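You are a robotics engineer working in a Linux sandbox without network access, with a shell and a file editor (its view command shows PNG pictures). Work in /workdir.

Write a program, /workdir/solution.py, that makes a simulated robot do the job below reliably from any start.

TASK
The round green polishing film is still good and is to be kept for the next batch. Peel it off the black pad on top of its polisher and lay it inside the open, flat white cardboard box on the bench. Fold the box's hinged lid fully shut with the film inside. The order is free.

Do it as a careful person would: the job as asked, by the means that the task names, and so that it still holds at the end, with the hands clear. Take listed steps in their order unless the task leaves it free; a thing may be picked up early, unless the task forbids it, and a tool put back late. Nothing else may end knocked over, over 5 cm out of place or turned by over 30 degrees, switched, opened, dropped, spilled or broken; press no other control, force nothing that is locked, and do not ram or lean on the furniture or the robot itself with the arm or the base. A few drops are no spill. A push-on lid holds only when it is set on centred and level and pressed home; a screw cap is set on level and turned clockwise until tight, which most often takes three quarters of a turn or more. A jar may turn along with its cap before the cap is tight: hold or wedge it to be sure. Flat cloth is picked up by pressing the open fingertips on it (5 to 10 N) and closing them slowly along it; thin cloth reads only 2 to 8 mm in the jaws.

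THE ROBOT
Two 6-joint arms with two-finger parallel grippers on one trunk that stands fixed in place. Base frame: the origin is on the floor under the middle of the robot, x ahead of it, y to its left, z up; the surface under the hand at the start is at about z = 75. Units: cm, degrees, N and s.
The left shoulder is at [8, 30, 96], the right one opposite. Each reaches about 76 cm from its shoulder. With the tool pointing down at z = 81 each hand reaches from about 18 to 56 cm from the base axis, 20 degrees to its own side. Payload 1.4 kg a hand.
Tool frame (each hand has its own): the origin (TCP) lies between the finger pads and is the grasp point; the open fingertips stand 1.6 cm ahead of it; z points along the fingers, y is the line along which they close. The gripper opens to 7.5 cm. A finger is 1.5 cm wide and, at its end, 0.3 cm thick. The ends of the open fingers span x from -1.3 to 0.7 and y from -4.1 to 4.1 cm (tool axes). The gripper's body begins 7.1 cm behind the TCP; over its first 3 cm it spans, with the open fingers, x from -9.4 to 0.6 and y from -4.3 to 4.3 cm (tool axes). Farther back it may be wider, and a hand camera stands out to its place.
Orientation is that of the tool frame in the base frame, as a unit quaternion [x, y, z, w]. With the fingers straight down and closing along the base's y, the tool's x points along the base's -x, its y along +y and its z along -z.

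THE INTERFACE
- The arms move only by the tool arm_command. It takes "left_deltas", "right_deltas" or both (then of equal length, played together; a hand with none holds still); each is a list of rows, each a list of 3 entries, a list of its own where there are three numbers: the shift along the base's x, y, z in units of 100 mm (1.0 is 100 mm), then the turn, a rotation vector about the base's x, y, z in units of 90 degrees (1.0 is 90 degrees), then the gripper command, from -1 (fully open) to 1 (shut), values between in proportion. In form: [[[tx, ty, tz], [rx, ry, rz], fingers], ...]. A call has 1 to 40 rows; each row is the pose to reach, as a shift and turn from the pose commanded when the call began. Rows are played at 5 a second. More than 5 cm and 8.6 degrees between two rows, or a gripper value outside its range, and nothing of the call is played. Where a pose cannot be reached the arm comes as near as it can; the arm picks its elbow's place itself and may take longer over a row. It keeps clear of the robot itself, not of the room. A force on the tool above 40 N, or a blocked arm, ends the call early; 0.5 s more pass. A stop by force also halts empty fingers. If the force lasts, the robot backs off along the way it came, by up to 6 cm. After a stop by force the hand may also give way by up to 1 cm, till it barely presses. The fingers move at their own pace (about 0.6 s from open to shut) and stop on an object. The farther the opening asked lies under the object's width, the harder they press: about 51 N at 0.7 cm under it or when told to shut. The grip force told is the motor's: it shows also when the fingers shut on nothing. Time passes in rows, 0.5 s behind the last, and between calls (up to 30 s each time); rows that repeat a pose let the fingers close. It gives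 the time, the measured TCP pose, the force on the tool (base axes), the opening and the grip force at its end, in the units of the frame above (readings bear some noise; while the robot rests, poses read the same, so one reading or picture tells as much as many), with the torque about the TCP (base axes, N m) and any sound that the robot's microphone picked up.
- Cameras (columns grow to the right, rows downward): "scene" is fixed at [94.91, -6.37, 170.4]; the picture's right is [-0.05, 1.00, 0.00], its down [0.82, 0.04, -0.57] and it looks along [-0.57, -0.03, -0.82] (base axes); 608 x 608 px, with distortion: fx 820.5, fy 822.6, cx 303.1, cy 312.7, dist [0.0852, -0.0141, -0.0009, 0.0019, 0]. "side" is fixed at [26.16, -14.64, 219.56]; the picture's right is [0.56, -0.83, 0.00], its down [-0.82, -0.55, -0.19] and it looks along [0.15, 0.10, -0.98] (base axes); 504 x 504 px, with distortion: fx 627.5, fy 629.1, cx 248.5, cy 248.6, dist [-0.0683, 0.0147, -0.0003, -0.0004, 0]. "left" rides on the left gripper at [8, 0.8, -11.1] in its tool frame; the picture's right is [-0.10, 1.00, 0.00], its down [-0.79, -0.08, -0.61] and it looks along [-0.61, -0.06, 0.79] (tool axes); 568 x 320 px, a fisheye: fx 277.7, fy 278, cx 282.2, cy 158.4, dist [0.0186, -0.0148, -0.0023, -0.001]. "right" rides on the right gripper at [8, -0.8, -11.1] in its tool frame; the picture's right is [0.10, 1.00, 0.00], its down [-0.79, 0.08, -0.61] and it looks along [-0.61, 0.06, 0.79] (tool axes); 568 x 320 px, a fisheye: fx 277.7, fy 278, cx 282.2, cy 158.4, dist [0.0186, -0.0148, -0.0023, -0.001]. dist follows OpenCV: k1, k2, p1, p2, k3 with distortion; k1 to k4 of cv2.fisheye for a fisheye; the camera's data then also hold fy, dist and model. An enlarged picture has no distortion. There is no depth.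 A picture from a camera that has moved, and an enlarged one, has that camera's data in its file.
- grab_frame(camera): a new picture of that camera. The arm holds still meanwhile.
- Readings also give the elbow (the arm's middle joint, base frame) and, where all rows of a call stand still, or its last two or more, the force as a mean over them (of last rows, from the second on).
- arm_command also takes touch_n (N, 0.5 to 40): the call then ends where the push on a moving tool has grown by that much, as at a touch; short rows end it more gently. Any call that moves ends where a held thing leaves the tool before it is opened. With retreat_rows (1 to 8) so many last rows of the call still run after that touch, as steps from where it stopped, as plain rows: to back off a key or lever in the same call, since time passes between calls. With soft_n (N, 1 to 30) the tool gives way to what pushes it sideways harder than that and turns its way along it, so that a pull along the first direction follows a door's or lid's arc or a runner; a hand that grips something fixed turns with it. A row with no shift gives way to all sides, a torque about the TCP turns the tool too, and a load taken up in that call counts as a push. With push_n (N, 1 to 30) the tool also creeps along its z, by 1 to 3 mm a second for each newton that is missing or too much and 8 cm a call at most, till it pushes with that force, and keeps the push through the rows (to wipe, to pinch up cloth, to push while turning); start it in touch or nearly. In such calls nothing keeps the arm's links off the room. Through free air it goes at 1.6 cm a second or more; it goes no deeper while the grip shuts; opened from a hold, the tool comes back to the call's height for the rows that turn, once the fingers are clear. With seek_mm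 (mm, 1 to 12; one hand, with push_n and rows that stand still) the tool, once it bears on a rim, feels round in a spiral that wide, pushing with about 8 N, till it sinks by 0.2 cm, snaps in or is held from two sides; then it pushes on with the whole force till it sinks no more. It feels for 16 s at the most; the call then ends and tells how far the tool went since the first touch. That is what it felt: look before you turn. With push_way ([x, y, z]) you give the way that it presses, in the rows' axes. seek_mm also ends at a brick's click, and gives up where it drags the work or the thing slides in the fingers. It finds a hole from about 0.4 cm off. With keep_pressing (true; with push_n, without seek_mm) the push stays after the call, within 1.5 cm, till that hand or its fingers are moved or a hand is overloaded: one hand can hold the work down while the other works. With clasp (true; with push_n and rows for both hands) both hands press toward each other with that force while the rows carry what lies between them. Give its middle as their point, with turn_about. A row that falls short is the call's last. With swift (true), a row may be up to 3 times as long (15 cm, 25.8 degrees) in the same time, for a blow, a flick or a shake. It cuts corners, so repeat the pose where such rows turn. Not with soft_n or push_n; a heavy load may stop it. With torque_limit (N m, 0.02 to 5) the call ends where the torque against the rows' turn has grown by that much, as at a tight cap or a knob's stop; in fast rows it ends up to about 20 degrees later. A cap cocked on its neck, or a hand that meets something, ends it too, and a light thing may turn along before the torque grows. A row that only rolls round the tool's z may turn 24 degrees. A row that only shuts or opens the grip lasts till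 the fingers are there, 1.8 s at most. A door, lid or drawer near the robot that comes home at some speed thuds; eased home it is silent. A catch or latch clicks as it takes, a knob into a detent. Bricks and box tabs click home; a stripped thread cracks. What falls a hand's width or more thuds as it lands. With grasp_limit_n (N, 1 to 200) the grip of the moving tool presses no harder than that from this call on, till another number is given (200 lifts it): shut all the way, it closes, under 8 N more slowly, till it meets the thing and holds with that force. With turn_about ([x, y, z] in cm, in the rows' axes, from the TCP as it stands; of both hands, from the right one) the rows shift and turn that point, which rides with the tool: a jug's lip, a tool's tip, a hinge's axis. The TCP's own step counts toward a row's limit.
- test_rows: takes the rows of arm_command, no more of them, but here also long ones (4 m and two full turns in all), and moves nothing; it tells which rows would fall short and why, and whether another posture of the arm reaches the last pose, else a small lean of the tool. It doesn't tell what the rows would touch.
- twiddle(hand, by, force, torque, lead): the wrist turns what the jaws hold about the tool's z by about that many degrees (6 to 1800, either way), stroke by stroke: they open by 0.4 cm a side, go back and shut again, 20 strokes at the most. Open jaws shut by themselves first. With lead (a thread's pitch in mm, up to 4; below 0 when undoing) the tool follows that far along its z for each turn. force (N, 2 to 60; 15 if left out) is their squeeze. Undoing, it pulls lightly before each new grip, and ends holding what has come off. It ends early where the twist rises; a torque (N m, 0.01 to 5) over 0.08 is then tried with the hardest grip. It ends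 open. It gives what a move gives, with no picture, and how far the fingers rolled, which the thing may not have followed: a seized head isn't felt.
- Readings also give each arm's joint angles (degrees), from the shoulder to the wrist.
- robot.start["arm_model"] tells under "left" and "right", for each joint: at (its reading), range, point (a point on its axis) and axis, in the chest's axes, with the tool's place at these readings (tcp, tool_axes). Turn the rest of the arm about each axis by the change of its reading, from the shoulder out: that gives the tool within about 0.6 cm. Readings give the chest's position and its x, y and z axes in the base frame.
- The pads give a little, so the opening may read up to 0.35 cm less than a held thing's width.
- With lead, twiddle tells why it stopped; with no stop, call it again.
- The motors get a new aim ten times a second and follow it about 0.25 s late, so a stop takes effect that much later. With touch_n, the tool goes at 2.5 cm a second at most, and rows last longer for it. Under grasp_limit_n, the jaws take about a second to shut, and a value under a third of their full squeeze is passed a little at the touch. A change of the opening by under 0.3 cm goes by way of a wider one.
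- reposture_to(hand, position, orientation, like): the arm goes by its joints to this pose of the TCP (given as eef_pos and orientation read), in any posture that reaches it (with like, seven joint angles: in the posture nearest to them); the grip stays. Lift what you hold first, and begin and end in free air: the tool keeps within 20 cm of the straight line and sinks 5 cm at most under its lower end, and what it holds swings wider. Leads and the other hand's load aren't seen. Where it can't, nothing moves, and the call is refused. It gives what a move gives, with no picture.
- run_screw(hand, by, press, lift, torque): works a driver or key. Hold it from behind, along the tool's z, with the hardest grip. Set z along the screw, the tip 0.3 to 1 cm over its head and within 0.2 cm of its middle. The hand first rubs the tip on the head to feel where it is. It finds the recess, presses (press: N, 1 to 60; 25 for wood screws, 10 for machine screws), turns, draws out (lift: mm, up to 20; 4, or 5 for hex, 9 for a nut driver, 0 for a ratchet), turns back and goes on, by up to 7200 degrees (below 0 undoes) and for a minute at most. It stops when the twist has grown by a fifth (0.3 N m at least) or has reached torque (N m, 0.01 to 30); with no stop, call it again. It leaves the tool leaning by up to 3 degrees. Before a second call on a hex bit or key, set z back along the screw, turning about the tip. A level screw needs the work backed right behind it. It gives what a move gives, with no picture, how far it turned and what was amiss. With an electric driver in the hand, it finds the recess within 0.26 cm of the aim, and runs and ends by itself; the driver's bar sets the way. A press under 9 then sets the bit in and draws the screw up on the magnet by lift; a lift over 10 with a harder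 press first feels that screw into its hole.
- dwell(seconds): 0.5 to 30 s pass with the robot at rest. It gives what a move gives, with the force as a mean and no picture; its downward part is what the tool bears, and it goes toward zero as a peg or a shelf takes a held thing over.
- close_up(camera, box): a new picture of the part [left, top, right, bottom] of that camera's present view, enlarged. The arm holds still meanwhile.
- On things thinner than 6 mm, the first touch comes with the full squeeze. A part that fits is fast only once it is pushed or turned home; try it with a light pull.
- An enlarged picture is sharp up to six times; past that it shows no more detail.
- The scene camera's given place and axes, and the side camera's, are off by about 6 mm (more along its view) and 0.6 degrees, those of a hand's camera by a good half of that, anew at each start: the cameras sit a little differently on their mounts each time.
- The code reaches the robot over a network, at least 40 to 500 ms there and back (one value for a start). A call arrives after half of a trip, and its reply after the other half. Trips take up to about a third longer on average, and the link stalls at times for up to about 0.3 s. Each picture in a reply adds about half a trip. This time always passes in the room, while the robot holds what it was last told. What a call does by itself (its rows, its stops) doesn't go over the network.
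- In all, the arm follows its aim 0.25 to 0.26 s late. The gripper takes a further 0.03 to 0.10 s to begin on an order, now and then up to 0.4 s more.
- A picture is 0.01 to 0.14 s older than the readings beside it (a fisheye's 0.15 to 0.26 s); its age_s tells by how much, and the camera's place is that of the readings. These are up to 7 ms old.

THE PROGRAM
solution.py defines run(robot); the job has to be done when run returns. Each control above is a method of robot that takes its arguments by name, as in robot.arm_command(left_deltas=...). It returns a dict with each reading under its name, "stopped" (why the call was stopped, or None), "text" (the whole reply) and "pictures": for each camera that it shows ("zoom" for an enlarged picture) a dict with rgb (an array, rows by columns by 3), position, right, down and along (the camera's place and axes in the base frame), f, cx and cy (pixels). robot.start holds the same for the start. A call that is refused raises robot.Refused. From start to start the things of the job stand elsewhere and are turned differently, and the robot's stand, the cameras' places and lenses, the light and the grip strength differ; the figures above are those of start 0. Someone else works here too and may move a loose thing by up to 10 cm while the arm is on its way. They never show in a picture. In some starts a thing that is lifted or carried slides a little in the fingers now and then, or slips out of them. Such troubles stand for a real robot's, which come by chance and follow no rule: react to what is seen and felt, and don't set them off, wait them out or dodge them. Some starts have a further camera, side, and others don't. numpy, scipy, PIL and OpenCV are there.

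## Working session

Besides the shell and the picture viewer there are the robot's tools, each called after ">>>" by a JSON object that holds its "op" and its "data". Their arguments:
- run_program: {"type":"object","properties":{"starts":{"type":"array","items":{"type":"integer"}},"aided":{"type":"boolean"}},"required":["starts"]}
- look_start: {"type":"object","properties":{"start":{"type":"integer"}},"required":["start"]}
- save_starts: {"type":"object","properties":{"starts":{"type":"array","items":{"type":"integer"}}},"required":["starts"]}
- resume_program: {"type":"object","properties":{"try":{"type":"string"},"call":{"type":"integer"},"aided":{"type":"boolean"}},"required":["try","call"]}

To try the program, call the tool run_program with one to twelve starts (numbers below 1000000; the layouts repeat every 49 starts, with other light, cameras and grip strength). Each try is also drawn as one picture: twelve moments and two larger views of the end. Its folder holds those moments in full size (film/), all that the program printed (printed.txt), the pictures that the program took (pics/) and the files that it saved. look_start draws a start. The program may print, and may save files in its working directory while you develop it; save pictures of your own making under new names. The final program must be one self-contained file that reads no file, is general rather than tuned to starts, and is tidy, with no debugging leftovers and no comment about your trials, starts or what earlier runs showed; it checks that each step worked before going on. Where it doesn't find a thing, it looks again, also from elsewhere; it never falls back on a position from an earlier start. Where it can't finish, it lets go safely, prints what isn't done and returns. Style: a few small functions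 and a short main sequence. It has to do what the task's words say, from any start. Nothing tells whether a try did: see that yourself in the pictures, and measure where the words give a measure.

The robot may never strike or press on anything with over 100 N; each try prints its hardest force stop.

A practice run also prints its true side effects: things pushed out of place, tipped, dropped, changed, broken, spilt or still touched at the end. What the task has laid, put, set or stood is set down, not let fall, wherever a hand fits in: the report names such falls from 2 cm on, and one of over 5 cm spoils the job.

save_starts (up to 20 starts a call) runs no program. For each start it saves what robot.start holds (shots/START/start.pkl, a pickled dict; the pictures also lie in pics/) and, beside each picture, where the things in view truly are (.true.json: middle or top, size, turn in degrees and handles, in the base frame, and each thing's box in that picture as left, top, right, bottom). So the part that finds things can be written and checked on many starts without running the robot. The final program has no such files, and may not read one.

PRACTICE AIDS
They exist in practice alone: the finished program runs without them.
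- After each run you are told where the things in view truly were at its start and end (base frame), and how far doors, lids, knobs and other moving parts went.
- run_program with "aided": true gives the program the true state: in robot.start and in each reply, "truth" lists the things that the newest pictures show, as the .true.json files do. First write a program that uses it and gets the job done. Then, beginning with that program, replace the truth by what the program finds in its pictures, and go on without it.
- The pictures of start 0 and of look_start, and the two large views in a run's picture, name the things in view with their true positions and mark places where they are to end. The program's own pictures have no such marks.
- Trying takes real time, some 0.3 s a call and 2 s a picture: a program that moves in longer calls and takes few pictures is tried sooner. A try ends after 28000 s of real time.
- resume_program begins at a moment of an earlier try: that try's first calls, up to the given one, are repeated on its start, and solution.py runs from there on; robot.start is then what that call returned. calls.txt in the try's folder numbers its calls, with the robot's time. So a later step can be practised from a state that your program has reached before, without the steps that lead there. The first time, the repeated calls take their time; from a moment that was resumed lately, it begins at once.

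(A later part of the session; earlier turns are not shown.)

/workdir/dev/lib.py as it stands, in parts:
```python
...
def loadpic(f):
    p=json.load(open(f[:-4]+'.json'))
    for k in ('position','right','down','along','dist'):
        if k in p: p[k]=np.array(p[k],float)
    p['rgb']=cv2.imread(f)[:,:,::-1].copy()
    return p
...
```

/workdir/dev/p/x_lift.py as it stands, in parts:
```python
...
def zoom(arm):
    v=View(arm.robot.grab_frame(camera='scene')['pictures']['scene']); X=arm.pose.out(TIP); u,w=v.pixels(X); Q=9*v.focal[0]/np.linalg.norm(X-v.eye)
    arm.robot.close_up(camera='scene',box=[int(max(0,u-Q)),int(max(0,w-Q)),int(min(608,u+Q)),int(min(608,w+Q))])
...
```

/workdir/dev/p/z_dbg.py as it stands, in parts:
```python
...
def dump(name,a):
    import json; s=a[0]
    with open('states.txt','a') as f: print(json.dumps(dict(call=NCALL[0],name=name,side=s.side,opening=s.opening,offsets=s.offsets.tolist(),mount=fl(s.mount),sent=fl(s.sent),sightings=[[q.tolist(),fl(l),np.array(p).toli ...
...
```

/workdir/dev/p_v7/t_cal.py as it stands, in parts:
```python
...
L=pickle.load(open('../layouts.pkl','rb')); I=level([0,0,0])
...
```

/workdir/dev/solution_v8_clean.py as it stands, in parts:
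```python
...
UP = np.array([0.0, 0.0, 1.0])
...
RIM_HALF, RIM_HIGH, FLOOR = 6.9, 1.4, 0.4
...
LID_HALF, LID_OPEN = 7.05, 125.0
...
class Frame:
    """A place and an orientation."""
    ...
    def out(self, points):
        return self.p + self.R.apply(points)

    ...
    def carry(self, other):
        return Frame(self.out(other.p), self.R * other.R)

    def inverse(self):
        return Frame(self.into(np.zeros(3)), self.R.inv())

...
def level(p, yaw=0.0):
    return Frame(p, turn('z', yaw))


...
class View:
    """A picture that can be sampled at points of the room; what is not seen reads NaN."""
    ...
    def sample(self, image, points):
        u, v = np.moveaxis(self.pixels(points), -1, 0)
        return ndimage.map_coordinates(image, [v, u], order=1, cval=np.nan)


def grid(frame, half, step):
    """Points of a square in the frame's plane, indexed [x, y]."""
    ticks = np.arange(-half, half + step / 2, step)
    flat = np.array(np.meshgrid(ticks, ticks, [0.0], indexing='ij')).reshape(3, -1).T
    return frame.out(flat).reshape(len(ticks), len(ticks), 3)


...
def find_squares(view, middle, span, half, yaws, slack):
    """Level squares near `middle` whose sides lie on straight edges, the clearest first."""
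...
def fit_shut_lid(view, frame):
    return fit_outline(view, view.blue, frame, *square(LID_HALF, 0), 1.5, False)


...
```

View /workdir/dev/m.png

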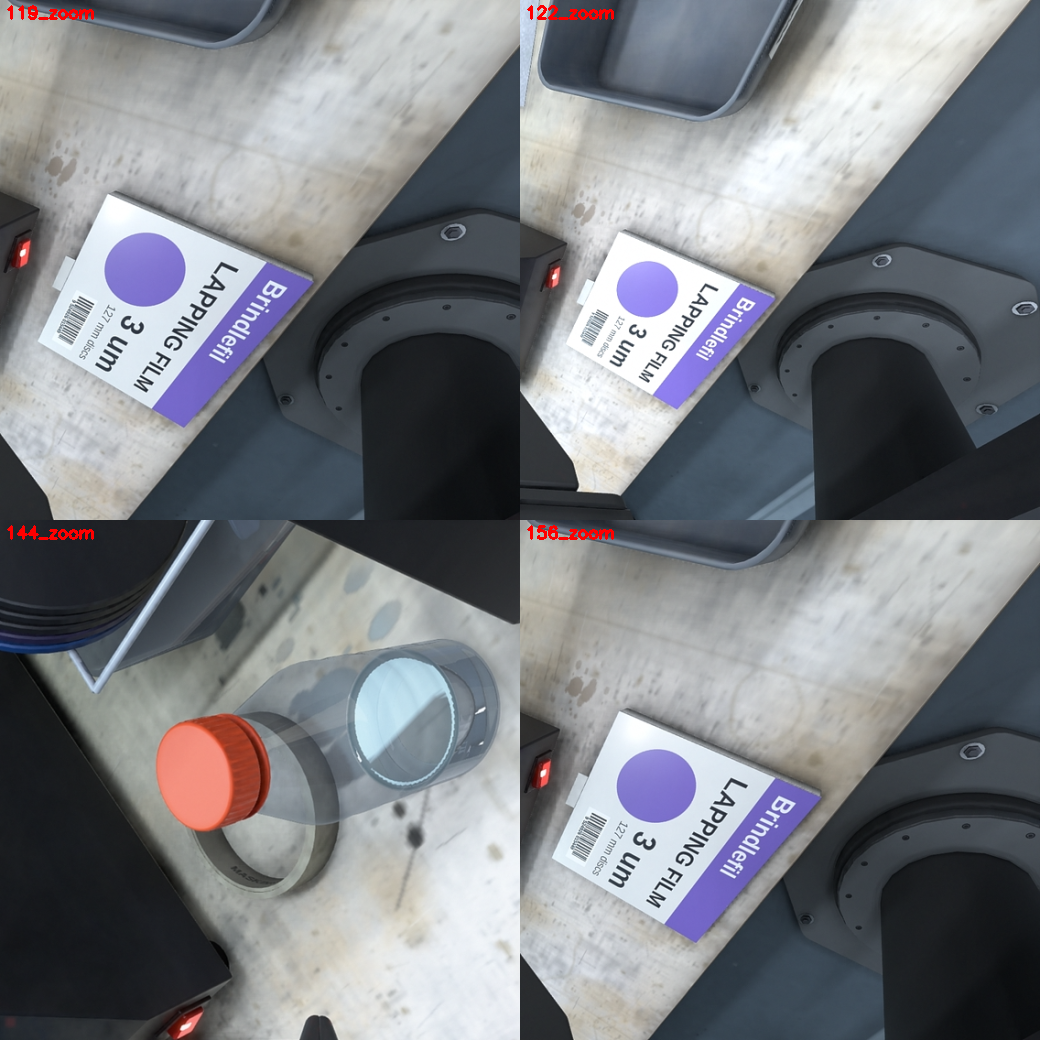

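```bash
cd /workdir/dev/p; cat > t_shut2.py <<'E'
from t_cal import *
for n in ('119','156'):
    pic=loadpic(f'/workdir/runs/077_start6036/pics/{n}_zoom.png'); v=View(pic,I)
    for dz in (-1,0,1,2):
      box=level([38,-18.9,75+dz],178)
      tops=find_squares(v,box.out(RIM_HIGH*UP),5,LID_HALF,box.yaw+np.arange(-15,16,3),0.4)
      lid,clear=fit_shut_lid(v,tops[0]); g=v.sample(v.green,grid(tops[0],8,.25))
      print(n,dz,tops[0].p,round(tops[0].yaw),lid.p,'tilt',np.degrees(lid.R.apply(UP)[:2]).round(1),'clear',clear.reshape(4,-1).mean(1),round(clear.mean(),2),'green',np.nanmedian(g),np.mean(g>np.nanmedian(g)+20))
E
python3 t_shut2.py; grep -n "shut" z_dbg.py
```

```text
119 -1 [ 41.03 -20.85  75.4 ] -179 [ 41.01 -20.32  73.96] tilt [-0.3 -0.4] clear [0.79 0.76 0.4  0.68] 0.66 green 0.3549577 0.0
119 0 [ 38.05 -21.7   76.4 ] -179 [ 38.32 -20.76  75.34] tilt [0.4 4.6] clear [0.77 0.8  0.81 0.75] 0.78 green 0.36591187 0.0
119 1 [ 37.85 -21.7   77.4 ] -179 [ 38.31 -20.77  75.39] tilt [0.1 4.6] clear [0.77 0.81 0.81 0.75] 0.78 green 0.40074545 0.0
119 2 [ 37.86 -22.1   78.4 ] -179 [ 38.3  -20.77  75.39] tilt [0.3 4.6] clear [0.77 0.8  0.81 0.75] 0.78 green 0.39716053 0.0
156 -1 [ 39.04 -21.08  75.4 ] -179 [ 39.01 -20.73  75.38] tilt [0.2 4.5] clear [0.78 0.81 0.82 0.74] 0.79 green 0.43174502 0.0
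156 0 [ 38.85 -21.69  76.4 ] -179 [ 39.01 -20.73  75.38] tilt [0.4 4.6] clear [0.78 0.81 0.82 0.74] 0.79 green 0.4438236 0.0
156 1 [ 38.45 -21.69  77.4 ] -179 [ 39.01 -20.73  75.39] tilt [0.2 4.5] clear [0.78 0.8  0.82 0.74] 0.79 green 0.4702472 0.0
156 2 [ 38.26 -22.1   78.4 ] -179 [ 39.   -20.73  75.38] tilt [-0.1  4.7] clear [0.78 0.8  0.82 0.74] 0.78 green 0.4457789 0.0
58:STEPS=('slide_film','peel_film','lay_film','fold_lid','centre_film','find_box','shut_lid')
75:for _n in ('find_tray','fit_box','fit_shut_lid','find_film','lid_vote','find_disc','fit_fingers','film_clings'): _trace(_n)
76:for _n in ('find_pad','find_box','slide_film','peel_film','lay_film','sight_filled_box','follow_box','draw_film','fold_lid','sight_film','on_bench','lid_is_shut','centre_film','calibrate'):
```

```bash
cd /workdir/dev/p; nproc; cat > t_shut3.py <<'E'
from t_cal import *
import re,os
from multiprocessing import Pool
def one(r):
    s=int(r.split('start')[1]); l=L[s%49]
    f=sorted(glob.glob(r+'/pics/*zoom.png'))
    if not f: return None
    pic=loadpic(f[-1]); v=View(pic,I)
    if np.mean(pic['rgb'][...,2].astype(int)-pic['rgb'][...,1]>50)<0.01: return None
    # where the raw pose puts the lid
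    best=None
    for z in (74,76.4,79):
        t=find_squares(v,np.r_[l['box'][:2],z],8,LID_HALF,l['hinge']+np.arange(-15,16,3),0.4)[0]
        lid,c=fit_shut_lid(v,t)
        if best is None or c.mean()>best[1]: best=(lid,c.mean())
    ref=best[0]
    # a corrected view in which that lid lies level
    goal=level([*ref.p[:2],76.5],ref.yaw); v=View(pic,goal.carry(ref.inverse()))
    rng=np.random.default_rng(s); out=[]
    for k in range(6):
        err=Frame(goal.p+rng.normal(0,.4,3),Rot.from_rotvec(rng.normal(0,.7,3),degrees=True)*goal.R)
        v=View(pic,err.carry(ref.inverse()))
        box=level([*(goal.p[:2]+rng.normal(0,.5,2)),75],goal.yaw+rng.normal(0,1.5))
        tops=find_squares(v,box.out(RIM_HIGH*UP),5,LID_HALF,box.yaw+np.arange(-15,16,3),0.4)
        fits=[fit_shut_lid(v,t) for t in tops[:3]]
        out.append([(np.degrees(np.arccos(min(1,f.R.apply(UP)[2]))),c.mean()) for f,c in fits])
    return r,best[1],np.array(out)
if __name__=='__main__':
    runs=[r for r in sorted(glob.glob('/workdir/runs/*')) if os.path.basename(r)[:3] in('038','040','048','063','064','071','072','075','076','077')]
    with Pool(4) as p: R=[x for x in p.map(one,runs) if x]
    pickle.dump(R,open('/tmp/shut3.pkl','wb'))
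    bad1=bad3=n=0
    for r,c,o in R:
        one_=o[:,0]; three=o[np.arange(len(o)),o[:,:,1].argmax(1)]
        b1=((one_[:,0]>4)|(one_[:,1]<=.5)).sum(); b3=((three[:,0]>4)|(three[:,1]<=.5)).sum(); bad1+=b1; bad3+=b3; n+=len(o)
        if b1 or b3: print(os.path.basename(r),round(c,2),b1,b3,one_.T.round(2).tolist())
    print(len(R),n,bad1,bad3)
E
time OMP_NUM_THREADS=1 OPENBLAS_NUM_THREADS=1 python3 t_shut3.py
```

```text
2
040_start117 0.56 0 1 [[1.21, 0.3, 0.4, 0.5, 1.71, 0.17], [0.56, 0.56, 0.56, 0.56, 0.56, 0.56]]
048_start2017 0.74 1 1 [[2.2, 4.53, 3.62, 0.72, 1.24, 0.68], [0.64, 0.64, 0.64, 0.74, 0.74, 0.75]]
075_start5289 0.59 0 1 [[3.78, 0.2, 2.71, 2.72, 1.2, 1.37], [0.58, 0.59, 0.57, 0.57, 0.57, 0.57]]
102 612 1 3
real	5m26.723s
user	10m4.806s
sys	0m4.066s
```

>>> {"op": "run_program", "data": {"starts": [6039,6040,6041,6042,6043,6044,6045,6046,6047,6048,6049,6050]}}

```text
start 6039: the program ran to its end; ended at 225 s after 101 calls; force stops 0; side effects: none; picture: runs/078_start6039/film.png
truly, at the start (base frame, cm): polishing film middle [71.8, -6.9, 101.9]; lapping film box middle [44.7, -10.5, 75.7], turned 85.0 degrees; film box lid middle [33.7, -9.5, 82.3], turned to 125.0 degrees (shut 0.0, open 125.0); mains switch middle [53.4, 33.4, 78.5], turned to 12.0 degrees (shut -12.0, open 12.0); waste water tub middle [51.0, -38.5, 80.0], turned -90.0 degrees; short-tailed cable coil middle [37.4, 42.3, 76.1], turned -90.0 degrees; mains switch middle [53.9, -15.2, 78.5], turned to 12.0 degrees (shut -12.0, open 12.0); mode key middle [55.4, 47.4, 87.0], slid to -0.0 (shut 0.0, open 0.1); start key middle [55.9, -12.5, 87.0], slid to -0.0 (shut 0.0, open 0.1); masking tape roll middle [59.4, 22.3, 76.0], turned -60.0 degrees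; bottle cap middle [56.3, 11.7, 90.2], turned -70.0 degrees; clear key middle [55.9, -10.3, 87.0], slid to -0.0 (shut 0.0, open 0.1); front right clamp lever middle [59.7, 32.4, 104.3], turned to 112.0 degrees (shut 0.0, open 115.0); water bottle middle [56.3, 11.7, 82.8], turned -70.0 degrees; cable tail middle [52.1, 50.4, 77.2]; jog key middle [56.0, -8.0, 87.0], slid to -0.0 (shut 0.0, open 0.1)
truly, at the end (base frame, cm): polishing film middle [45.3, -10.5, 75.4]; lapping film box middle [45.0, -10.4, 75.7], turned 85.0 degrees; film box lid middle [45.1, -10.4, 76.5], turned to -0.0 degrees (shut 0.0, open 125.0); front right clamp lever middle [61.9, -17.9, 104.3], turned to 0.0 degrees (shut 0.0, open 115.0); start key middle [55.9, -12.5, 87.0], slid to -0.0 (shut 0.0, open 0.1); clear key middle [55.9, -10.3, 87.0], slid to -0.0 (shut 0.0, open 0.1); jog key middle [56.0, -8.0, 87.0], slid to -0.0 (shut 0.0, open 0.1); down key middle [56.0, -5.8, 87.0], slid to -0.0 (shut 0.0, open 0.1); up key middle [56.0, -3.5, 87.0], slid to -0.0 (shut 0.0, open 0.1); mode key middle [56.1, -1.3, 87.0], slid to -0.0 (shut 0.0, open 0.1); platen crank middle [71.1, -7.2, 100.0], turned to 0.0 degrees (shut 0.0, open 360.0); front left clamp lever middle [61.4, 3.6, 104.3], turned to 0.0 degrees (shut 0.0, open 115.0); rubber polishing pad middle [71.8, -7.0, 101.6], turned -90.0 degrees; platen middle [71.8, -6.9, 100.8], turned to -0.0 degrees (shut 0.0, open 360.0); mains switch middle [53.9, -15.2, 78.5], turned to 12.0 degrees (shut -12.0, open 12.0); second fibre polisher middle [68.6, -7.2, 91.2], turned -91.0 degrees
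truly, parts that move: film box lid turns from 0 (shut) to 125 (open) degrees: 125 at the start, -0 to 125 on the way, -0 at the end; mains switch turns from -12 (shut) to 12 (open) degrees: 12 at the start, 12 to 12 on the way, 12 at the end; mains switch turns from -12 (shut) to 12 (open) degrees: 12 at the start, 12 to 12 on the way, 12 at the end; mode key slides from 0 (shut) to 1 (open) mm: -0 at the start, -0 to -0 on the way, -0 at the end; start key slides from 0 (shut) to 1 (open) mm: -0 at the start, -0 to -0 on the way, -0 at the end; clear key slides from 0 (shut) to 1 (open) mm: -0 at the start, -0 to -0 on the way, -0 at the end; front right clamp lever turns from 0 (shut) to 115 (open) degrees: 112 at the start, 0 to 112 on the way, 0 at the end; jog key slides from 0 (shut) to 1 (open) mm: -0 at the start, -0 to -0 on the way, -0 at the end
Done: the film lies in the box and the lid is shut.

start 6040: the program ran to its end; ended at 235 s after 97 calls; force stops 0; side effects: none; picture: runs/078_start6040/film.png
truly, at the start (base frame, cm): polishing film middle [71.8, 3.1, 101.9]; lapping film box middle [43.9, 6.2, 75.7], turned 83.0 degrees; film box lid middle [32.9, 7.5, 82.3], turned to 125.0 degrees (shut 0.0, open 125.0); waste water tub middle [51.0, -28.5, 80.0], turned -90.0 degrees; bottle cap middle [56.3, 21.7, 90.2], turned -70.0 degrees; water bottle middle [56.3, 21.7, 82.8], turned -70.0 degrees; mains switch middle [53.4, 43.4, 78.5], turned to 12.0 degrees (shut -12.0, open 12.0); start key middle [55.4, 46.2, 87.0], slid to -0.0 (shut 0.0, open 0.1); masking tape roll middle [59.4, 32.3, 76.0], turned -60.0 degrees; clear key middle [55.4, 48.4, 87.0], slid to -0.0 (shut 0.0, open 0.1); short-tailed cable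 coil middle [37.4, 52.3, 76.1], turned -90.0 degrees; jog key middle [55.4, 50.6, 87.0], slid to -0.0 (shut 0.0, open 0.1); mode key middle [56.1, 8.7, 87.0], slid to -0.0 (shut 0.0, open 0.1); down key middle [55.4, 52.9, 87.0], slid to -0.0 (shut 0.0, open 0.1); front right clamp lever middle [59.7, 42.4, 104.3], turned to 112.0 degrees (shut 0.0, open 115.0); bottle cap middle [66.0, -40.5, 90.2], turned -70.0 degrees
truly, at the end (base frame, cm): polishing film middle [44.1, 5.9, 75.4]; lapping film box middle [43.9, 6.2, 75.7], turned 83.0 degrees; film box lid middle [44.0, 6.2, 76.5], turned to -0.0 degrees (shut 0.0, open 125.0); front left clamp lever middle [61.4, 13.6, 104.3], turned to 0.0 degrees (shut 0.0, open 115.0); bottle cap middle [56.3, 21.7, 90.2], turned -70.0 degrees; mode key middle [56.1, 8.7, 87.0], slid to -0.0 (shut 0.0, open 0.1); up key middle [56.0, 6.5, 87.0], slid to -0.0 (shut 0.0, open 0.1); down key middle [56.0, 4.2, 87.0], slid to -0.0 (shut 0.0, open 0.1); jog key middle [56.0, 2.0, 87.0], slid to -0.0 (shut 0.0, open 0.1); clear key middle [55.9, -0.3, 87.0], slid to -0.0 (shut 0.0, open 0.1); water bottle middle [56.3, 21.7, 82.8], turned -70.0 degrees; start key middle [55.9, -2.5, 87.0], slid to -0.0 (shut 0.0, open 0.1); front right clamp lever middle [61.9, -7.9, 104.3], turned to 0.0 degrees (shut 0.0, open 115.0); rubber polishing pad middle [71.8, 3.1, 101.6], turned -90.0 degrees; platen middle [71.8, 3.1, 100.8], turned to -0.0 degrees (shut 0.0, open 360.0); second fibre polisher middle [68.6, 2.8, 91.2], turned -91.0 degrees
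truly, parts that move: film box lid turns from 0 (shut) to 125 (open) degrees: 125 at the start, -0 to 125 on the way, -0 at the end; mains switch turns from -12 (shut) to 12 (open) degrees: 12 at the start, 12 to 12 on the way, 12 at the end; start key slides from 0 (shut) to 1 (open) mm: -0 at the start, -0 to -0 on the way, -0 at the end; clear key slides from 0 (shut) to 1 (open) mm: -0 at the start, -0 to -0 on the way, -0 at the end; jog key slides from 0 (shut) to 1 (open) mm: -0 at the start, -0 to -0 on the way, -0 at the end; mode key slides from 0 (shut) to 1 (open) mm: -0 at the start, -0 to -0 on the way, -0 at the end; down key slides from 0 (shut) to 1 (open) mm: -0 at the start, -0 to -0 on the way, -0 at the end; front right clamp lever turns from 0 (shut) to 115 (open) degrees: 112 at the start, 0 to 112 on the way, 0 at the end
Done: the film lies in the box and the lid is shut.

start 6041: the program ran to its end; ended at 204 s after 96 calls; force stops 0; side effects: none; picture: runs/078_start6041/film.png
truly, at the start (base frame, cm): polishing film middle [71.8, -6.9, 101.9]; lapping film box middle [42.0, -14.6, 75.7], turned 24.0 degrees; film box lid middle [37.6, -4.5, 82.3], turned to 125.0 degrees (shut 0.0, open 125.0); waste water tub middle [51.0, -38.5, 80.0], turned -90.0 degrees; mains switch middle [53.4, 33.4, 78.5], turned to 12.0 degrees (shut -12.0, open 12.0); short-tailed cable coil middle [37.4, 42.3, 76.1], turned -90.0 degrees; clear key middle [55.4, 38.4, 87.0], slid to -0.0 (shut 0.0, open 0.1); jog key middle [55.4, 40.6, 87.0], slid to -0.0 (shut 0.0, open 0.1); down key middle [55.4, 42.9, 87.0], slid to -0.0 (shut 0.0, open 0.1); up key middle [55.4, 45.1, 87.0], slid to -0.0 (shut 0.0, open 0.1); mains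 switch middle [53.9, -15.2, 78.5], turned to 12.0 degrees (shut -12.0, open 12.0); mode key middle [55.4, 47.4, 87.0], slid to -0.0 (shut 0.0, open 0.1); start key middle [55.9, -12.5, 87.0], slid to -0.0 (shut 0.0, open 0.1); masking tape roll middle [59.4, 22.3, 76.0], turned -60.0 degrees; bottle cap middle [56.3, 11.7, 90.2], turned -70.0 degrees; front right clamp lever middle [59.7, 32.4, 104.3], turned to 112.0 degrees (shut 0.0, open 115.0)
truly, at the end (base frame, cm): polishing film middle [42.6, -14.5, 75.4]; lapping film box middle [42.3, -14.7, 75.7], turned 24.0 degrees; film box lid middle [42.4, -14.8, 76.5], turned to -0.0 degrees (shut 0.0, open 125.0); front right clamp lever middle [61.9, -17.9, 104.3], turned to 0.0 degrees (shut 0.0, open 115.0); start key middle [55.9, -12.5, 87.0], slid to -0.0 (shut 0.0, open 0.1); clear key middle [55.9, -10.3, 87.0], slid to -0.0 (shut 0.0, open 0.1); jog key middle [56.0, -8.0, 87.0], slid to -0.0 (shut 0.0, open 0.1); down key middle [56.0, -5.8, 87.0], slid to -0.0 (shut 0.0, open 0.1); up key middle [56.0, -3.5, 87.0], slid to -0.0 (shut 0.0, open 0.1); mains switch middle [53.9, -15.2, 78.5], turned to 12.0 degrees (shut -12.0, open 12.0); mode key middle [56.1, -1.3, 87.0], slid to -0.0 (shut 0.0, open 0.1); platen crank middle [71.1, -7.2, 100.0], turned to 0.0 degrees (shut 0.0, open 360.0); waste water tub middle [51.0, -38.5, 80.0], turned -90.0 degrees; rubber polishing pad middle [71.8, -6.9, 101.6], turned -90.0 degrees; platen middle [71.8, -6.9, 100.8], turned to -0.0 degrees (shut 0.0, open 360.0); front left clamp lever middle [61.4, 3.6, 104.3], turned to 0.0 degrees (shut 0.0, open 115.0)
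truly, parts that move: film box lid turns from 0 (shut) to 125 (open) degrees: 125 at the start, -0 to 125 on the way, -0 at the end; mains switch turns from -12 (shut) to 12 (open) degrees: 12 at the start, 12 to 12 on the way, 12 at the end; clear key slides from 0 (shut) to 1 (open) mm: -0 at the start, -0 to -0 on the way, -0 at the end; jog key slides from 0 (shut) to 1 (open) mm: -0 at the start, -0 to -0 on the way, -0 at the end; down key slides from 0 (shut) to 1 (open) mm: -0 at the start, -0 to -0 on the way, -0 at the end; up key slides from 0 (shut) to 1 (open) mm: -0 at the start, -0 to -0 on the way, -0 at the end; mains switch turns from -12 (shut) to 12 (open) degrees: 12 at the start, 12 to 12 on the way, 12 at the end; mode key slides from 0 (shut) to 1 (open) mm: -0 at the start, -0 to -0 on the way, -0 at the end
Done: the film lies in the box and the lid is shut.

start 6042: the program ran to its end; ended at 225 s after 105 calls; force stops 0; side effects: none; picture: runs/078_start6042/film.png
truly, at the start (base frame, cm): polishing film middle [71.8, -1.9, 101.9]; lapping film box middle [42.8, -10.0, 75.7], turned -27.0 degrees; film box lid middle [47.9, -0.2, 82.3], turned to 124.8 degrees (shut 0.0, open 125.0); waste water tub middle [51.0, -33.5, 80.0], turned -90.0 degrees; mains switch middle [53.4, 38.4, 78.5], turned to 12.0 degrees (shut -12.0, open 12.0); start key middle [55.4, 41.2, 87.0], slid to -0.0 (shut 0.0, open 0.1); clear key middle [55.4, 43.4, 87.0], slid to -0.0 (shut 0.0, open 0.1); bottle cap middle [56.3, 16.7, 90.2], turned -70.0 degrees; short-tailed cable coil middle [37.4, 47.3, 76.1], turned -90.0 degrees; jog key middle [55.4, 45.6, 87.0], slid to -0.0 (shut 0.0, open 0.1); water bottle middle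 [56.3, 16.7, 82.8], turned -70.0 degrees; masking tape roll middle [59.4, 27.3, 76.0], turned -60.0 degrees; down key middle [55.4, 47.9, 87.0], slid to -0.0 (shut 0.0, open 0.1); up key middle [55.4, 50.1, 87.0], slid to -0.0 (shut 0.0, open 0.1); mains switch middle [53.9, -10.2, 78.5], turned to 12.0 degrees (shut -12.0, open 12.0); front right clamp lever middle [59.7, 37.4, 104.3], turned to 112.0 degrees (shut 0.0, open 115.0)
truly, at the end (base frame, cm): polishing film middle [43.1, -10.3, 75.4]; lapping film box middle [42.9, -10.2, 75.7], turned -28.0 degrees; film box lid middle [42.8, -10.3, 76.5], turned to -0.0 degrees (shut 0.0, open 125.0); front left clamp lever middle [61.4, 8.6, 104.3], turned to 0.0 degrees (shut 0.0, open 115.0); mode key middle [56.1, 3.7, 87.0], slid to -0.0 (shut 0.0, open 0.1); up key middle [56.0, 1.5, 87.0], slid to -0.0 (shut 0.0, open 0.1); down key middle [56.0, -0.8, 87.0], slid to -0.0 (shut 0.0, open 0.1); jog key middle [56.0, -3.0, 87.0], slid to -0.0 (shut 0.0, open 0.1); clear key middle [55.9, -5.3, 87.0], slid to -0.0 (shut 0.0, open 0.1); bottle cap middle [56.3, 16.7, 90.2], turned -70.0 degrees; start key middle [55.9, -7.5, 87.0], slid to -0.0 (shut 0.0, open 0.1); front right clamp lever middle [61.9, -12.9, 104.3], turned to 0.0 degrees (shut 0.0, open 115.0); water bottle middle [56.3, 16.7, 82.8], turned -70.0 degrees; rubber polishing pad middle [71.7, -2.0, 101.6], turned -90.0 degrees; platen middle [71.8, -1.9, 100.8], turned to -0.0 degrees (shut 0.0, open 360.0); mains switch middle [53.9, -10.2, 78.5], turned to 12.0 degrees (shut -12.0, open 12.0)
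truly, parts that move: film box lid turns from 0 (shut) to 125 (open) degrees: 124.8 at the start, -0 to 124.9 on the way, -0 at the end; mains switch turns from -12 (shut) to 12 (open) degrees: 12 at the start, 12 to 12 on the way, 12 at the end; start key slides from 0 (shut) to 1 (open) mm: -0 at the start, -0 to -0 on the way, -0 at the end; clear key slides from 0 (shut) to 1 (open) mm: -0 at the start, -0 to -0 on the way, -0 at the end; jog key slides from 0 (shut) to 1 (open) mm: -0 at the start, -0 to -0 on the way, -0 at the end; down key slides from 0 (shut) to 1 (open) mm: -0 at the start, -0 to -0 on the way, -0 at the end; up key slides from 0 (shut) to 1 (open) mm: -0 at the start, -0 to -0 on the way, -0 at the end; mains switch turns from -12 (shut) to 12 (open) degrees: 12 at the start, 12 to 12 on the way, 12 at the end
Done: the film lies in the box and the lid is shut.

start 6043: the program ran to its end; ended at 238 s after 109 calls; force stops 0; side effects: none; picture: runs/078_start6043/film.png
truly, at the start (base frame, cm): polishing film middle [76.9, 24.6, 101.9]; lapping film box middle [54.0, 3.7, 75.7], turned 141.0 degrees; film box lid middle [47.0, -4.9, 82.3], turned to 125.0 degrees (shut 0.0, open 125.0); bottle cap middle [52.8, 26.9, 90.2], turned -25.0 degrees; start key middle [34.8, 43.5, 87.0], slid to -0.0 (shut 0.0, open 0.1); mains switch middle [35.4, 40.2, 78.5], turned to 12.0 degrees (shut -12.0, open 12.0); water bottle middle [52.8, 26.9, 82.8], turned -25.0 degrees; masking tape roll middle [47.4, 36.6, 76.0], turned -15.0 degrees; clear key middle [33.2, 45.1, 87.0], slid to -0.0 (shut 0.0, open 0.1); jog key middle [31.6, 46.7, 87.0], slid to -0.0 (shut 0.0, open 0.1); down key middle [30.1, 48.3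, 87.0], slid to -0.0 (shut 0.0, open 0.1); front right clamp lever middle [40.5, 43.9, 104.3], turned to 112.0 degrees (shut 0.0, open 115.0); mode key middle [61.8, 17.5, 87.0], slid to -0.0 (shut 0.0, open 0.1); short-tailed cable coil middle [17.7, 35.1, 76.1], turned -45.0 degrees; rubber polishing pad middle [60.2, 45.6, 81.5], turned -48.0 degrees; rubber polishing pad middle [60.5, 45.2, 81.5], turned -48.0 degrees
truly, at the end (base frame, cm): polishing film middle [54.3, 3.5, 75.4]; lapping film box middle [54.1, 3.7, 75.7], turned 140.0 degrees; film box lid middle [54.1, 3.8, 76.5], turned to -0.0 degrees (shut 0.0, open 125.0); front left clamp lever middle [62.1, 24.8, 104.3], turned to -0.0 degrees (shut 0.0, open 115.0); bottle cap middle [52.8, 26.9, 90.2], turned -25.0 degrees; mode key middle [61.8, 17.5, 87.0], slid to -0.0 (shut 0.0, open 0.1); up key middle [63.3, 15.9, 87.0], slid to -0.0 (shut 0.0, open 0.1); down key middle [64.9, 14.3, 87.0], slid to -0.0 (shut 0.0, open 0.1); jog key middle [66.5, 12.7, 87.0], slid to -0.0 (shut 0.0, open 0.1); water bottle middle [52.8, 26.9, 82.8], turned -25.0 degrees; clear key middle [68.0, 11.1, 87.0], slid to -0.0 (shut 0.0, open 0.1); start key middle [69.6, 9.5, 87.0], slid to -0.0 (shut 0.0, open 0.1); rubber polishing pad middle [76.9, 24.7, 101.6], turned -45.0 degrees; platen middle [76.9, 24.6, 100.8], turned to -0.0 degrees (shut 0.0, open 360.0); front right clamp lever middle [40.5, 43.9, 104.3], turned to 112.0 degrees (shut 0.0, open 115.0); front right clamp lever middle [77.6, 9.9, 104.3], turned to 0.0 degrees (shut 0.0, open 115.0)
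truly, parts that move: film box lid turns from 0 (shut) to 125 (open) degrees: 125 at the start, -0 to 125 on the way, -0 at the end; start key slides from 0 (shut) to 1 (open) mm: -0 at the start, -0 to -0 on the way, -0 at the end; mains switch turns from -12 (shut) to 12 (open) degrees: 12 at the start, 12 to 12 on the way, 12 at the end; clear key slides from 0 (shut) to 1 (open) mm: -0 at the start, -0 to -0 on the way, -0 at the end; jog key slides from 0 (shut) to 1 (open) mm: -0 at the start, -0 to -0 on the way, -0 at the end; down key slides from 0 (shut) to 1 (open) mm: -0 at the start, -0 to -0 on the way, -0 at the end; front right clamp lever turns from 0 (shut) to 115 (open) degrees: 112 at the start, 0 to 112 on the way, 112 at the end; mode key slides from 0 (shut) to 1 (open) mm: -0 at the start, -0 to -0 on the way, -0 at the end
Done: the film lies in the box and the lid is shut.

start 6044: the program ran to its end; ended at 220 s after 96 calls; force stops 0; side effects: none; picture: runs/078_start6044/film.png
truly, at the start (base frame, cm): polishing film middle [66.8, -6.9, 101.9]; lapping film box middle [38.4, -14.5, 75.7], turned 178.0 degrees; film box lid middle [38.1, -25.1, 82.6], turned to 120.3 degrees (shut 0.0, open 125.0); waste water tub middle [46.0, -38.5, 80.0], turned -90.0 degrees; short-tailed cable coil middle [32.4, 42.3, 76.1], turned -90.0 degrees; mains switch middle [48.9, -15.2, 78.5], turned to 12.0 degrees (shut -12.0, open 12.0); mains switch middle [48.4, 33.4, 78.5], turned to 12.0 degrees (shut -12.0, open 12.0); start key middle [50.4, 36.2, 87.0], slid to -0.0 (shut 0.0, open 0.1); start key middle [50.9, -12.5, 87.0], slid to -0.0 (shut 0.0, open 0.1); clear key middle [50.4, 38.4, 87.0], slid to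 -0.0 (shut 0.0, open 0.1); jog key middle [50.4, 40.6, 87.0], slid to -0.0 (shut 0.0, open 0.1); clear key middle [50.9, -10.3, 87.0], slid to -0.0 (shut 0.0, open 0.1); down key middle [50.4, 42.9, 87.0], slid to -0.0 (shut 0.0, open 0.1); jog key middle [51.0, -8.0, 87.0], slid to -0.0 (shut 0.0, open 0.1); up key middle [50.4, 45.1, 87.0], slid to -0.0 (shut 0.0, open 0.1); front right clamp lever middle [56.9, -17.9, 104.3], turned to 0.0 degrees (shut 0.0, open 115.0)
truly, at the end (base frame, cm): polishing film middle [39.2, -13.8, 75.4]; lapping film box middle [39.0, -14.1, 75.7], turned 178.0 degrees; film box lid middle [39.0, -14.0, 76.5], turned to -0.0 degrees (shut 0.0, open 125.0); front right clamp lever middle [56.9, -17.9, 104.3], turned to 0.0 degrees (shut 0.0, open 115.0); start key middle [50.9, -12.5, 87.0], slid to -0.0 (shut 0.0, open 0.1); clear key middle [50.9, -10.3, 87.0], slid to -0.0 (shut 0.0, open 0.1); jog key middle [51.0, -8.0, 87.0], slid to -0.0 (shut 0.0, open 0.1); down key middle [51.0, -5.8, 87.0], slid to -0.0 (shut 0.0, open 0.1); up key middle [51.0, -3.5, 87.0], slid to -0.0 (shut 0.0, open 0.1); mains switch middle [48.9, -15.2, 78.5], turned to 12.0 degrees (shut -12.0, open 12.0); mode key middle [51.1, -1.3, 87.0], slid to -0.0 (shut 0.0, open 0.1); platen crank middle [66.1, -7.2, 100.0], turned to 0.0 degrees (shut 0.0, open 360.0); rubber polishing pad middle [66.8, -6.9, 101.6], turned -90.0 degrees; platen middle [66.8, -6.9, 100.8], turned to -0.0 degrees (shut 0.0, open 360.0); front left clamp lever middle [56.4, 3.6, 104.3], turned to 0.0 degrees (shut 0.0, open 115.0); waste water tub middle [46.0, -38.5, 80.0], turned -90.0 degrees
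truly, parts that move: film box lid turns from 0 (shut) to 125 (open) degrees: 120.3 at the start, -0 to 120.4 on the way, -0 at the end; mains switch turns from -12 (shut) to 12 (open) degrees: 12 at the start, 12 to 12 on the way, 12 at the end; mains switch turns from -12 (shut) to 12 (open) degrees: 12 at the start, 12 to 12 on the way, 12 at the end; start key slides from 0 (shut) to 1 (open) mm: -0 at the start, -0 to -0 on the way, -0 at the end; clear key slides from 0 (shut) to 1 (open) mm: -0 at the start, -0 to -0 on the way, -0 at the end; jog key slides from 0 (shut) to 1 (open) mm: -0 at the start, -0 to -0 on the way, -0 at the end; down key slides from 0 (shut) to 1 (open) mm: -0 at the start, -0 to -0 on the way, -0 at the end; up key slides from 0 (shut) to 1 (open) mm: -0 at the start, -0 to -0 on the way, -0 at the end
Done: the film lies in the box and the lid is shut.

start 6045: the program ran to its end; ended at 221 s after 104 calls; force stops 0; side effects: none; picture: runs/078_start6045/film.png
truly, at the start (base frame, cm): polishing film middle [71.8, -6.9, 101.9]; lapping film box middle [42.0, -0.1, 75.7], turned 18.0 degrees; film box lid middle [38.6, 10.4, 82.3], turned to 125.0 degrees (shut 0.0, open 125.0); waste water tub middle [51.0, -38.5, 80.0], turned -90.0 degrees; mains switch middle [53.4, 33.4, 78.5], turned to 12.0 degrees (shut -12.0, open 12.0); short-tailed cable coil middle [37.4, 42.3, 76.1], turned -90.0 degrees; clear key middle [55.4, 38.4, 87.0], slid to -0.0 (shut 0.0, open 0.1); jog key middle [55.4, 40.6, 87.0], slid to -0.0 (shut 0.0, open 0.1); down key middle [55.4, 42.9, 87.0], slid to -0.0 (shut 0.0, open 0.1); up key middle [55.4, 45.1, 87.0], slid to -0.0 (shut 0.0, open 0.1); mains switch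 middle [53.9, -15.2, 78.5], turned to 12.0 degrees (shut -12.0, open 12.0); mode key middle [55.4, 47.4, 87.0], slid to -0.0 (shut 0.0, open 0.1); start key middle [55.9, -12.5, 87.0], slid to -0.0 (shut 0.0, open 0.1); masking tape roll middle [59.4, 22.3, 76.0], turned -60.0 degrees; bottle cap middle [56.3, 11.7, 90.2], turned -70.0 degrees; clear key middle [55.9, -10.3, 87.0], slid to -0.0 (shut 0.0, open 0.1)
truly, at the end (base frame, cm): polishing film middle [42.4, -0.2, 75.5]; lapping film box middle [42.2, -0.3, 75.7], turned 18.0 degrees; film box lid middle [42.2, -0.4, 76.5], turned to -0.0 degrees (shut 0.0, open 125.0); front left clamp lever middle [61.4, 3.6, 104.3], turned to 0.0 degrees (shut 0.0, open 115.0); bottle cap middle [56.3, 11.7, 90.2], turned -70.0 degrees; mode key middle [56.1, -1.3, 87.0], slid to -0.0 (shut 0.0, open 0.1); up key middle [56.0, -3.5, 87.0], slid to -0.0 (shut 0.0, open 0.1); down key middle [56.0, -5.8, 87.0], slid to -0.0 (shut 0.0, open 0.1); jog key middle [56.0, -8.0, 87.0], slid to -0.0 (shut 0.0, open 0.1); water bottle middle [56.3, 11.7, 82.8], turned -70.0 degrees; clear key middle [55.9, -10.3, 87.0], slid to -0.0 (shut 0.0, open 0.1); start key middle [55.9, -12.5, 87.0], slid to -0.0 (shut 0.0, open 0.1); front right clamp lever middle [59.7, 32.4, 104.3], turned to 112.0 degrees (shut 0.0, open 115.0); rubber polishing pad middle [71.8, -6.9, 101.6], turned -90.0 degrees; platen middle [71.8, -6.9, 100.8], turned to -0.0 degrees (shut 0.0, open 360.0); front right clamp lever middle [61.9, -17.9, 104.3], turned to 0.0 degrees (shut 0.0, open 115.0)
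truly, parts that move: film box lid turns from 0 (shut) to 125 (open) degrees: 125 at the start, -0 to 125 on the way, -0 at the end; mains switch turns from -12 (shut) to 12 (open) degrees: 12 at the start, 12 to 12 on the way, 12 at the end; clear key slides from 0 (shut) to 1 (open) mm: -0 at the start, -0 to -0 on the way, -0 at the end; jog key slides from 0 (shut) to 1 (open) mm: -0 at the start, -0 to -0 on the way, -0 at the end; down key slides from 0 (shut) to 1 (open) mm: -0 at the start, -0 to -0 on the way, -0 at the end; up key slides from 0 (shut) to 1 (open) mm: -0 at the start, -0 to -0 on the way, -0 at the end; mains switch turns from -12 (shut) to 12 (open) degrees: 12 at the start, 12 to 12 on the way, 12 at the end; mode key slides from 0 (shut) to 1 (open) mm: -0 at the start, -0 to -0 on the way, -0 at the end
Done: the film lies in the box and the lid is shut.

start 6046: the program ran to its end; ended at 186 s after 92 calls; force stops 0; side effects: none; picture: runs/078_start6046/film.png
truly, at the start (base frame, cm): polishing film middle [74.1, -27.4, 101.9]; lapping film box middle [58.7, -1.4, 75.7], turned 33.0 degrees; film box lid middle [52.6, 7.8, 82.3], turned to 125.0 degrees (shut 0.0, open 125.0); waste water tub middle [37.1, -35.0, 80.0], turned -135.0 degrees; mains switch middle [55.6, -20.6, 78.5], turned to 12.0 degrees (shut -12.0, open 12.0); start key middle [59.0, -20.1, 87.0], slid to -0.0 (shut 0.0, open 0.1); clear key middle [60.6, -18.5, 87.0], slid to -0.0 (shut 0.0, open 0.1); bottle cap middle [39.2, -54.1, 90.2], turned -115.0 degrees; water bottle middle [39.2, -54.1, 82.8], turned -115.0 degrees; front right clamp lever middle [59.4, -28.1, 104.3], turned to 0.0 degrees (shut 0.0, open 115.0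); jog key middle [62.2, -17.0, 87.0], slid to -0.0 (shut 0.0, open 0.1); lint-free wipe middle [53.8, -47.1, 75.1]; down key middle [63.8, -15.4, 87.0], slid to -0.0 (shut 0.0, open 0.1); up key middle [65.4, -13.8, 87.0], slid to -0.0 (shut 0.0, open 0.1); mode key middle [67.0, -12.3, 87.0], slid to -0.0 (shut 0.0, open 0.1); second fibre polisher middle [71.7, -25.3, 91.2], turned -136.0 degrees
truly, at the end (base frame, cm): polishing film middle [58.1, -36.8, 75.7]; lapping film box middle [58.7, -1.4, 75.7], turned 33.0 degrees; film box lid middle [52.6, 7.8, 82.3], turned to 125.0 degrees (shut 0.0, open 125.0); front right clamp lever middle [59.4, -28.1, 104.3], turned to 0.0 degrees (shut 0.0, open 115.0); back right clamp lever middle [72.2, -41.1, 104.3], turned to 0.0 degrees (shut 0.0, open 115.0); rubber polishing pad middle [74.2, -27.4, 101.6], turned -135.0 degrees; platen middle [74.2, -27.4, 100.8], turned to 0.0 degrees (shut 0.0, open 360.0); platen crank middle [73.5, -27.1, 100.0], turned to -0.0 degrees (shut 0.0, open 360.0); front left clamp lever middle [74.3, -12.6, 104.3], turned to 0.0 degrees (shut 0.0, open 115.0); back left clamp lever middle [87.9, -26.4, 104.3], turned to 0.0 degrees (shut 0.0, open 115.0); second fibre polisher middle [71.7, -25.3, 91.2], turned -136.0 degrees; start key middle [59.0, -20.1, 87.0], slid to -0.0 (shut 0.0, open 0.1); clear key middle [60.6, -18.5, 87.0], slid to -0.0 (shut 0.0, open 0.1); jog key middle [62.2, -16.9, 87.0], slid to -0.0 (shut 0.0, open 0.1); down key middle [63.8, -15.4, 87.0], slid to -0.0 (shut 0.0, open 0.1); up key middle [65.4, -13.8, 87.0], slid to -0.0 (shut 0.0, open 0.1)
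truly, parts that move: film box lid turns from 0 (shut) to 125 (open) degrees: 125 at the start, 125 to 125 on the way, 125 at the end; mains switch turns from -12 (shut) to 12 (open) degrees: 12 at the start, 12 to 12 on the way, 12 at the end; start key slides from 0 (shut) to 1 (open) mm: -0 at the start, -0 to -0 on the way, -0 at the end; clear key slides from 0 (shut) to 1 (open) mm: -0 at the start, -0 to -0 on the way, -0 at the end; front right clamp lever turns from 0 (shut) to 115 (open) degrees: 0 at the start, 0 to 0 on the way, 0 at the end; jog key slides from 0 (shut) to 1 (open) mm: -0 at the start, -0 to -0 on the way, -0 at the end; down key slides from 0 (shut) to 1 (open) mm: -0 at the start, -0 to -0 on the way, -0 at the end; up key slides from 0 (shut) to 1 (open) mm: -0 at the start, -0 to -0 on the way, -0 at the end
Not done: the film is not in the box and the lid is not shut (the open box was not found).

start 6047: the program ran to its end; ended at 204 s after 96 calls; force stops 0; side effects: none; picture: runs/078_start6047/film.png
truly, at the start (base frame, cm): polishing film middle [71.8, -6.9, 101.9]; lapping film box middle [44.1, -12.1, 75.7], turned 91.0 degrees; film box lid middle [33.0, -12.3, 82.3], turned to 125.0 degrees (shut 0.0, open 125.0); waste water tub middle [51.0, -38.5, 80.0], turned -90.0 degrees; mains switch middle [53.4, 33.4, 78.5], turned to 12.0 degrees (shut -12.0, open 12.0); short-tailed cable coil middle [37.4, 42.3, 76.1], turned -90.0 degrees; jog key middle [55.4, 40.6, 87.0], slid to -0.0 (shut 0.0, open 0.1); up key middle [55.4, 45.1, 87.0], slid to -0.0 (shut 0.0, open 0.1); mains switch middle [53.9, -15.2, 78.5], turned to 12.0 degrees (shut -12.0, open 12.0); mode key middle [55.4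, 47.4, 87.0], slid to -0.0 (shut 0.0, open 0.1); start key middle [55.9, -12.5, 87.0], slid to -0.0 (shut 0.0, open 0.1); masking tape roll middle [59.4, 22.3, 76.0], turned -60.0 degrees; bottle cap middle [56.3, 11.7, 90.2], turned -70.0 degrees; front right clamp lever middle [59.7, 32.4, 104.3], turned to 112.0 degrees (shut 0.0, open 115.0); clear key middle [55.9, -10.3, 87.0], slid to -0.0 (shut 0.0, open 0.1); water bottle middle [56.3, 11.7, 82.8], turned -70.0 degrees
truly, at the end (base frame, cm): polishing film middle [44.7, -12.0, 75.4]; lapping film box middle [44.4, -12.1, 75.7], turned 91.0 degrees; film box lid middle [44.5, -12.1, 76.5], turned to -0.0 degrees (shut 0.0, open 125.0); front right clamp lever middle [61.9, -17.9, 104.3], turned to 0.0 degrees (shut 0.0, open 115.0); start key middle [55.9, -12.5, 87.0], slid to -0.0 (shut 0.0, open 0.1); clear key middle [55.9, -10.3, 87.0], slid to -0.0 (shut 0.0, open 0.1); jog key middle [56.0, -8.0, 87.0], slid to -0.0 (shut 0.0, open 0.1); down key middle [56.0, -5.8, 87.0], slid to -0.0 (shut 0.0, open 0.1); up key middle [56.0, -3.5, 87.0], slid to -0.0 (shut 0.0, open 0.1); platen crank middle [71.1, -7.2, 100.0], turned to 0.0 degrees (shut 0.0, open 360.0); mode key middle [56.1, -1.3, 87.0], slid to -0.0 (shut 0.0, open 0.1); mains switch middle [53.9, -15.2, 78.5], turned to 12.0 degrees (shut -12.0, open 12.0); rubber polishing pad middle [71.8, -6.9, 101.6], turned -90.0 degrees; platen middle [71.8, -6.9, 100.8], turned to -0.0 degrees (shut 0.0, open 360.0); front left clamp lever middle [61.4, 3.6, 104.3], turned to 0.0 degrees (shut 0.0, open 115.0); second fibre polisher middle [68.6, -7.2, 91.2], turned -91.0 degrees
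truly, parts that move: film box lid turns from 0 (shut) to 125 (open) degrees: 125 at the start, -0 to 125 on the way, -0 at the end; mains switch turns from -12 (shut) to 12 (open) degrees: 12 at the start, 12 to 12 on the way, 12 at the end; jog key slides from 0 (shut) to 1 (open) mm: -0 at the start, -0 to -0 on the way, -0 at the end; up key slides from 0 (shut) to 1 (open) mm: -0 at the start, -0 to -0 on the way, -0 at the end; mains switch turns from -12 (shut) to 12 (open) degrees: 12 at the start, 12 to 12 on the way, 12 at the end; mode key slides from 0 (shut) to 1 (open) mm: -0 at the start, -0 to -0 on the way, -0 at the end; start key slides from 0 (shut) to 1 (open) mm: -0 at the start, -0 to -0 on the way, -0 at the end; front right clamp lever turns from 0 (shut) to 115 (open) degrees: 112 at the start, 0 to 112 on the way, 0 at the end
Done: the film lies in the box and the lid is shut.

start 6048: the program ran to its end; ended at 247 s after 104 calls; force stops 0; side effects: none; picture: runs/078_start6048/film.png
truly, at the start (base frame, cm): polishing film middle [66.8, -1.9, 101.9]; lapping film box middle [37.7, 8.1, 75.7], turned 7.0 degrees; film box lid middle [36.3, 19.1, 82.3], turned to 125.0 degrees (shut 0.0, open 125.0); waste water tub middle [46.0, -33.5, 80.0], turned -90.0 degrees; start key middle [50.4, 41.2, 87.0], slid to -0.0 (shut 0.0, open 0.1); mains switch middle [48.4, 38.4, 78.5], turned to 12.0 degrees (shut -12.0, open 12.0); clear key middle [50.4, 43.4, 87.0], slid to -0.0 (shut 0.0, open 0.1); bottle cap middle [51.3, 16.7, 90.2], turned -70.0 degrees; water bottle middle [51.3, 16.7, 82.8], turned -70.0 degrees; jog key middle [50.4, 45.6, 87.0], slid to -0.0 (shut 0.0, open 0.1); masking tape roll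 middle [54.4, 27.3, 76.0], turned -60.0 degrees; down key middle [50.4, 47.9, 87.0], slid to -0.0 (shut 0.0, open 0.1); short-tailed cable coil middle [32.4, 47.3, 76.1], turned -90.0 degrees; up key middle [50.4, 50.1, 87.0], slid to -0.0 (shut 0.0, open 0.1); front right clamp lever middle [54.7, 37.4, 104.3], turned to 112.0 degrees (shut 0.0, open 115.0); mains switch middle [48.9, -10.2, 78.5], turned to 12.0 degrees (shut -12.0, open 12.0)
truly, at the end (base frame, cm): polishing film middle [38.2, 7.5, 75.4]; lapping film box middle [37.9, 7.7, 75.7], turned 8.0 degrees; film box lid middle [37.9, 7.6, 76.5], turned to -0.0 degrees (shut 0.0, open 125.0); front left clamp lever middle [56.4, 8.6, 104.3], turned to 0.0 degrees (shut 0.0, open 115.0); bottle cap middle [51.3, 16.7, 90.2], turned -70.0 degrees; mode key middle [51.1, 3.7, 87.0], slid to -0.0 (shut 0.0, open 0.1); up key middle [51.0, 1.5, 87.0], slid to -0.0 (shut 0.0, open 0.1); down key middle [51.0, -0.8, 87.0], slid to -0.0 (shut 0.0, open 0.1); water bottle middle [51.3, 16.7, 82.8], turned -70.0 degrees; jog key middle [51.0, -3.0, 87.0], slid to -0.0 (shut 0.0, open 0.1); clear key middle [50.9, -5.3, 87.0], slid to -0.0 (shut 0.0, open 0.1); front right clamp lever middle [54.7, 37.4, 104.3], turned to 112.0 degrees (shut 0.0, open 115.0); start key middle [50.9, -7.5, 87.0], slid to -0.0 (shut 0.0, open 0.1); rubber polishing pad middle [66.8, -1.9, 101.6], turned -90.0 degrees; platen middle [66.8, -1.9, 100.8], turned to -0.0 degrees (shut 0.0, open 360.0); front right clamp lever middle [56.9, -12.9, 104.3], turned to 0.0 degrees (shut 0.0, open 115.0)
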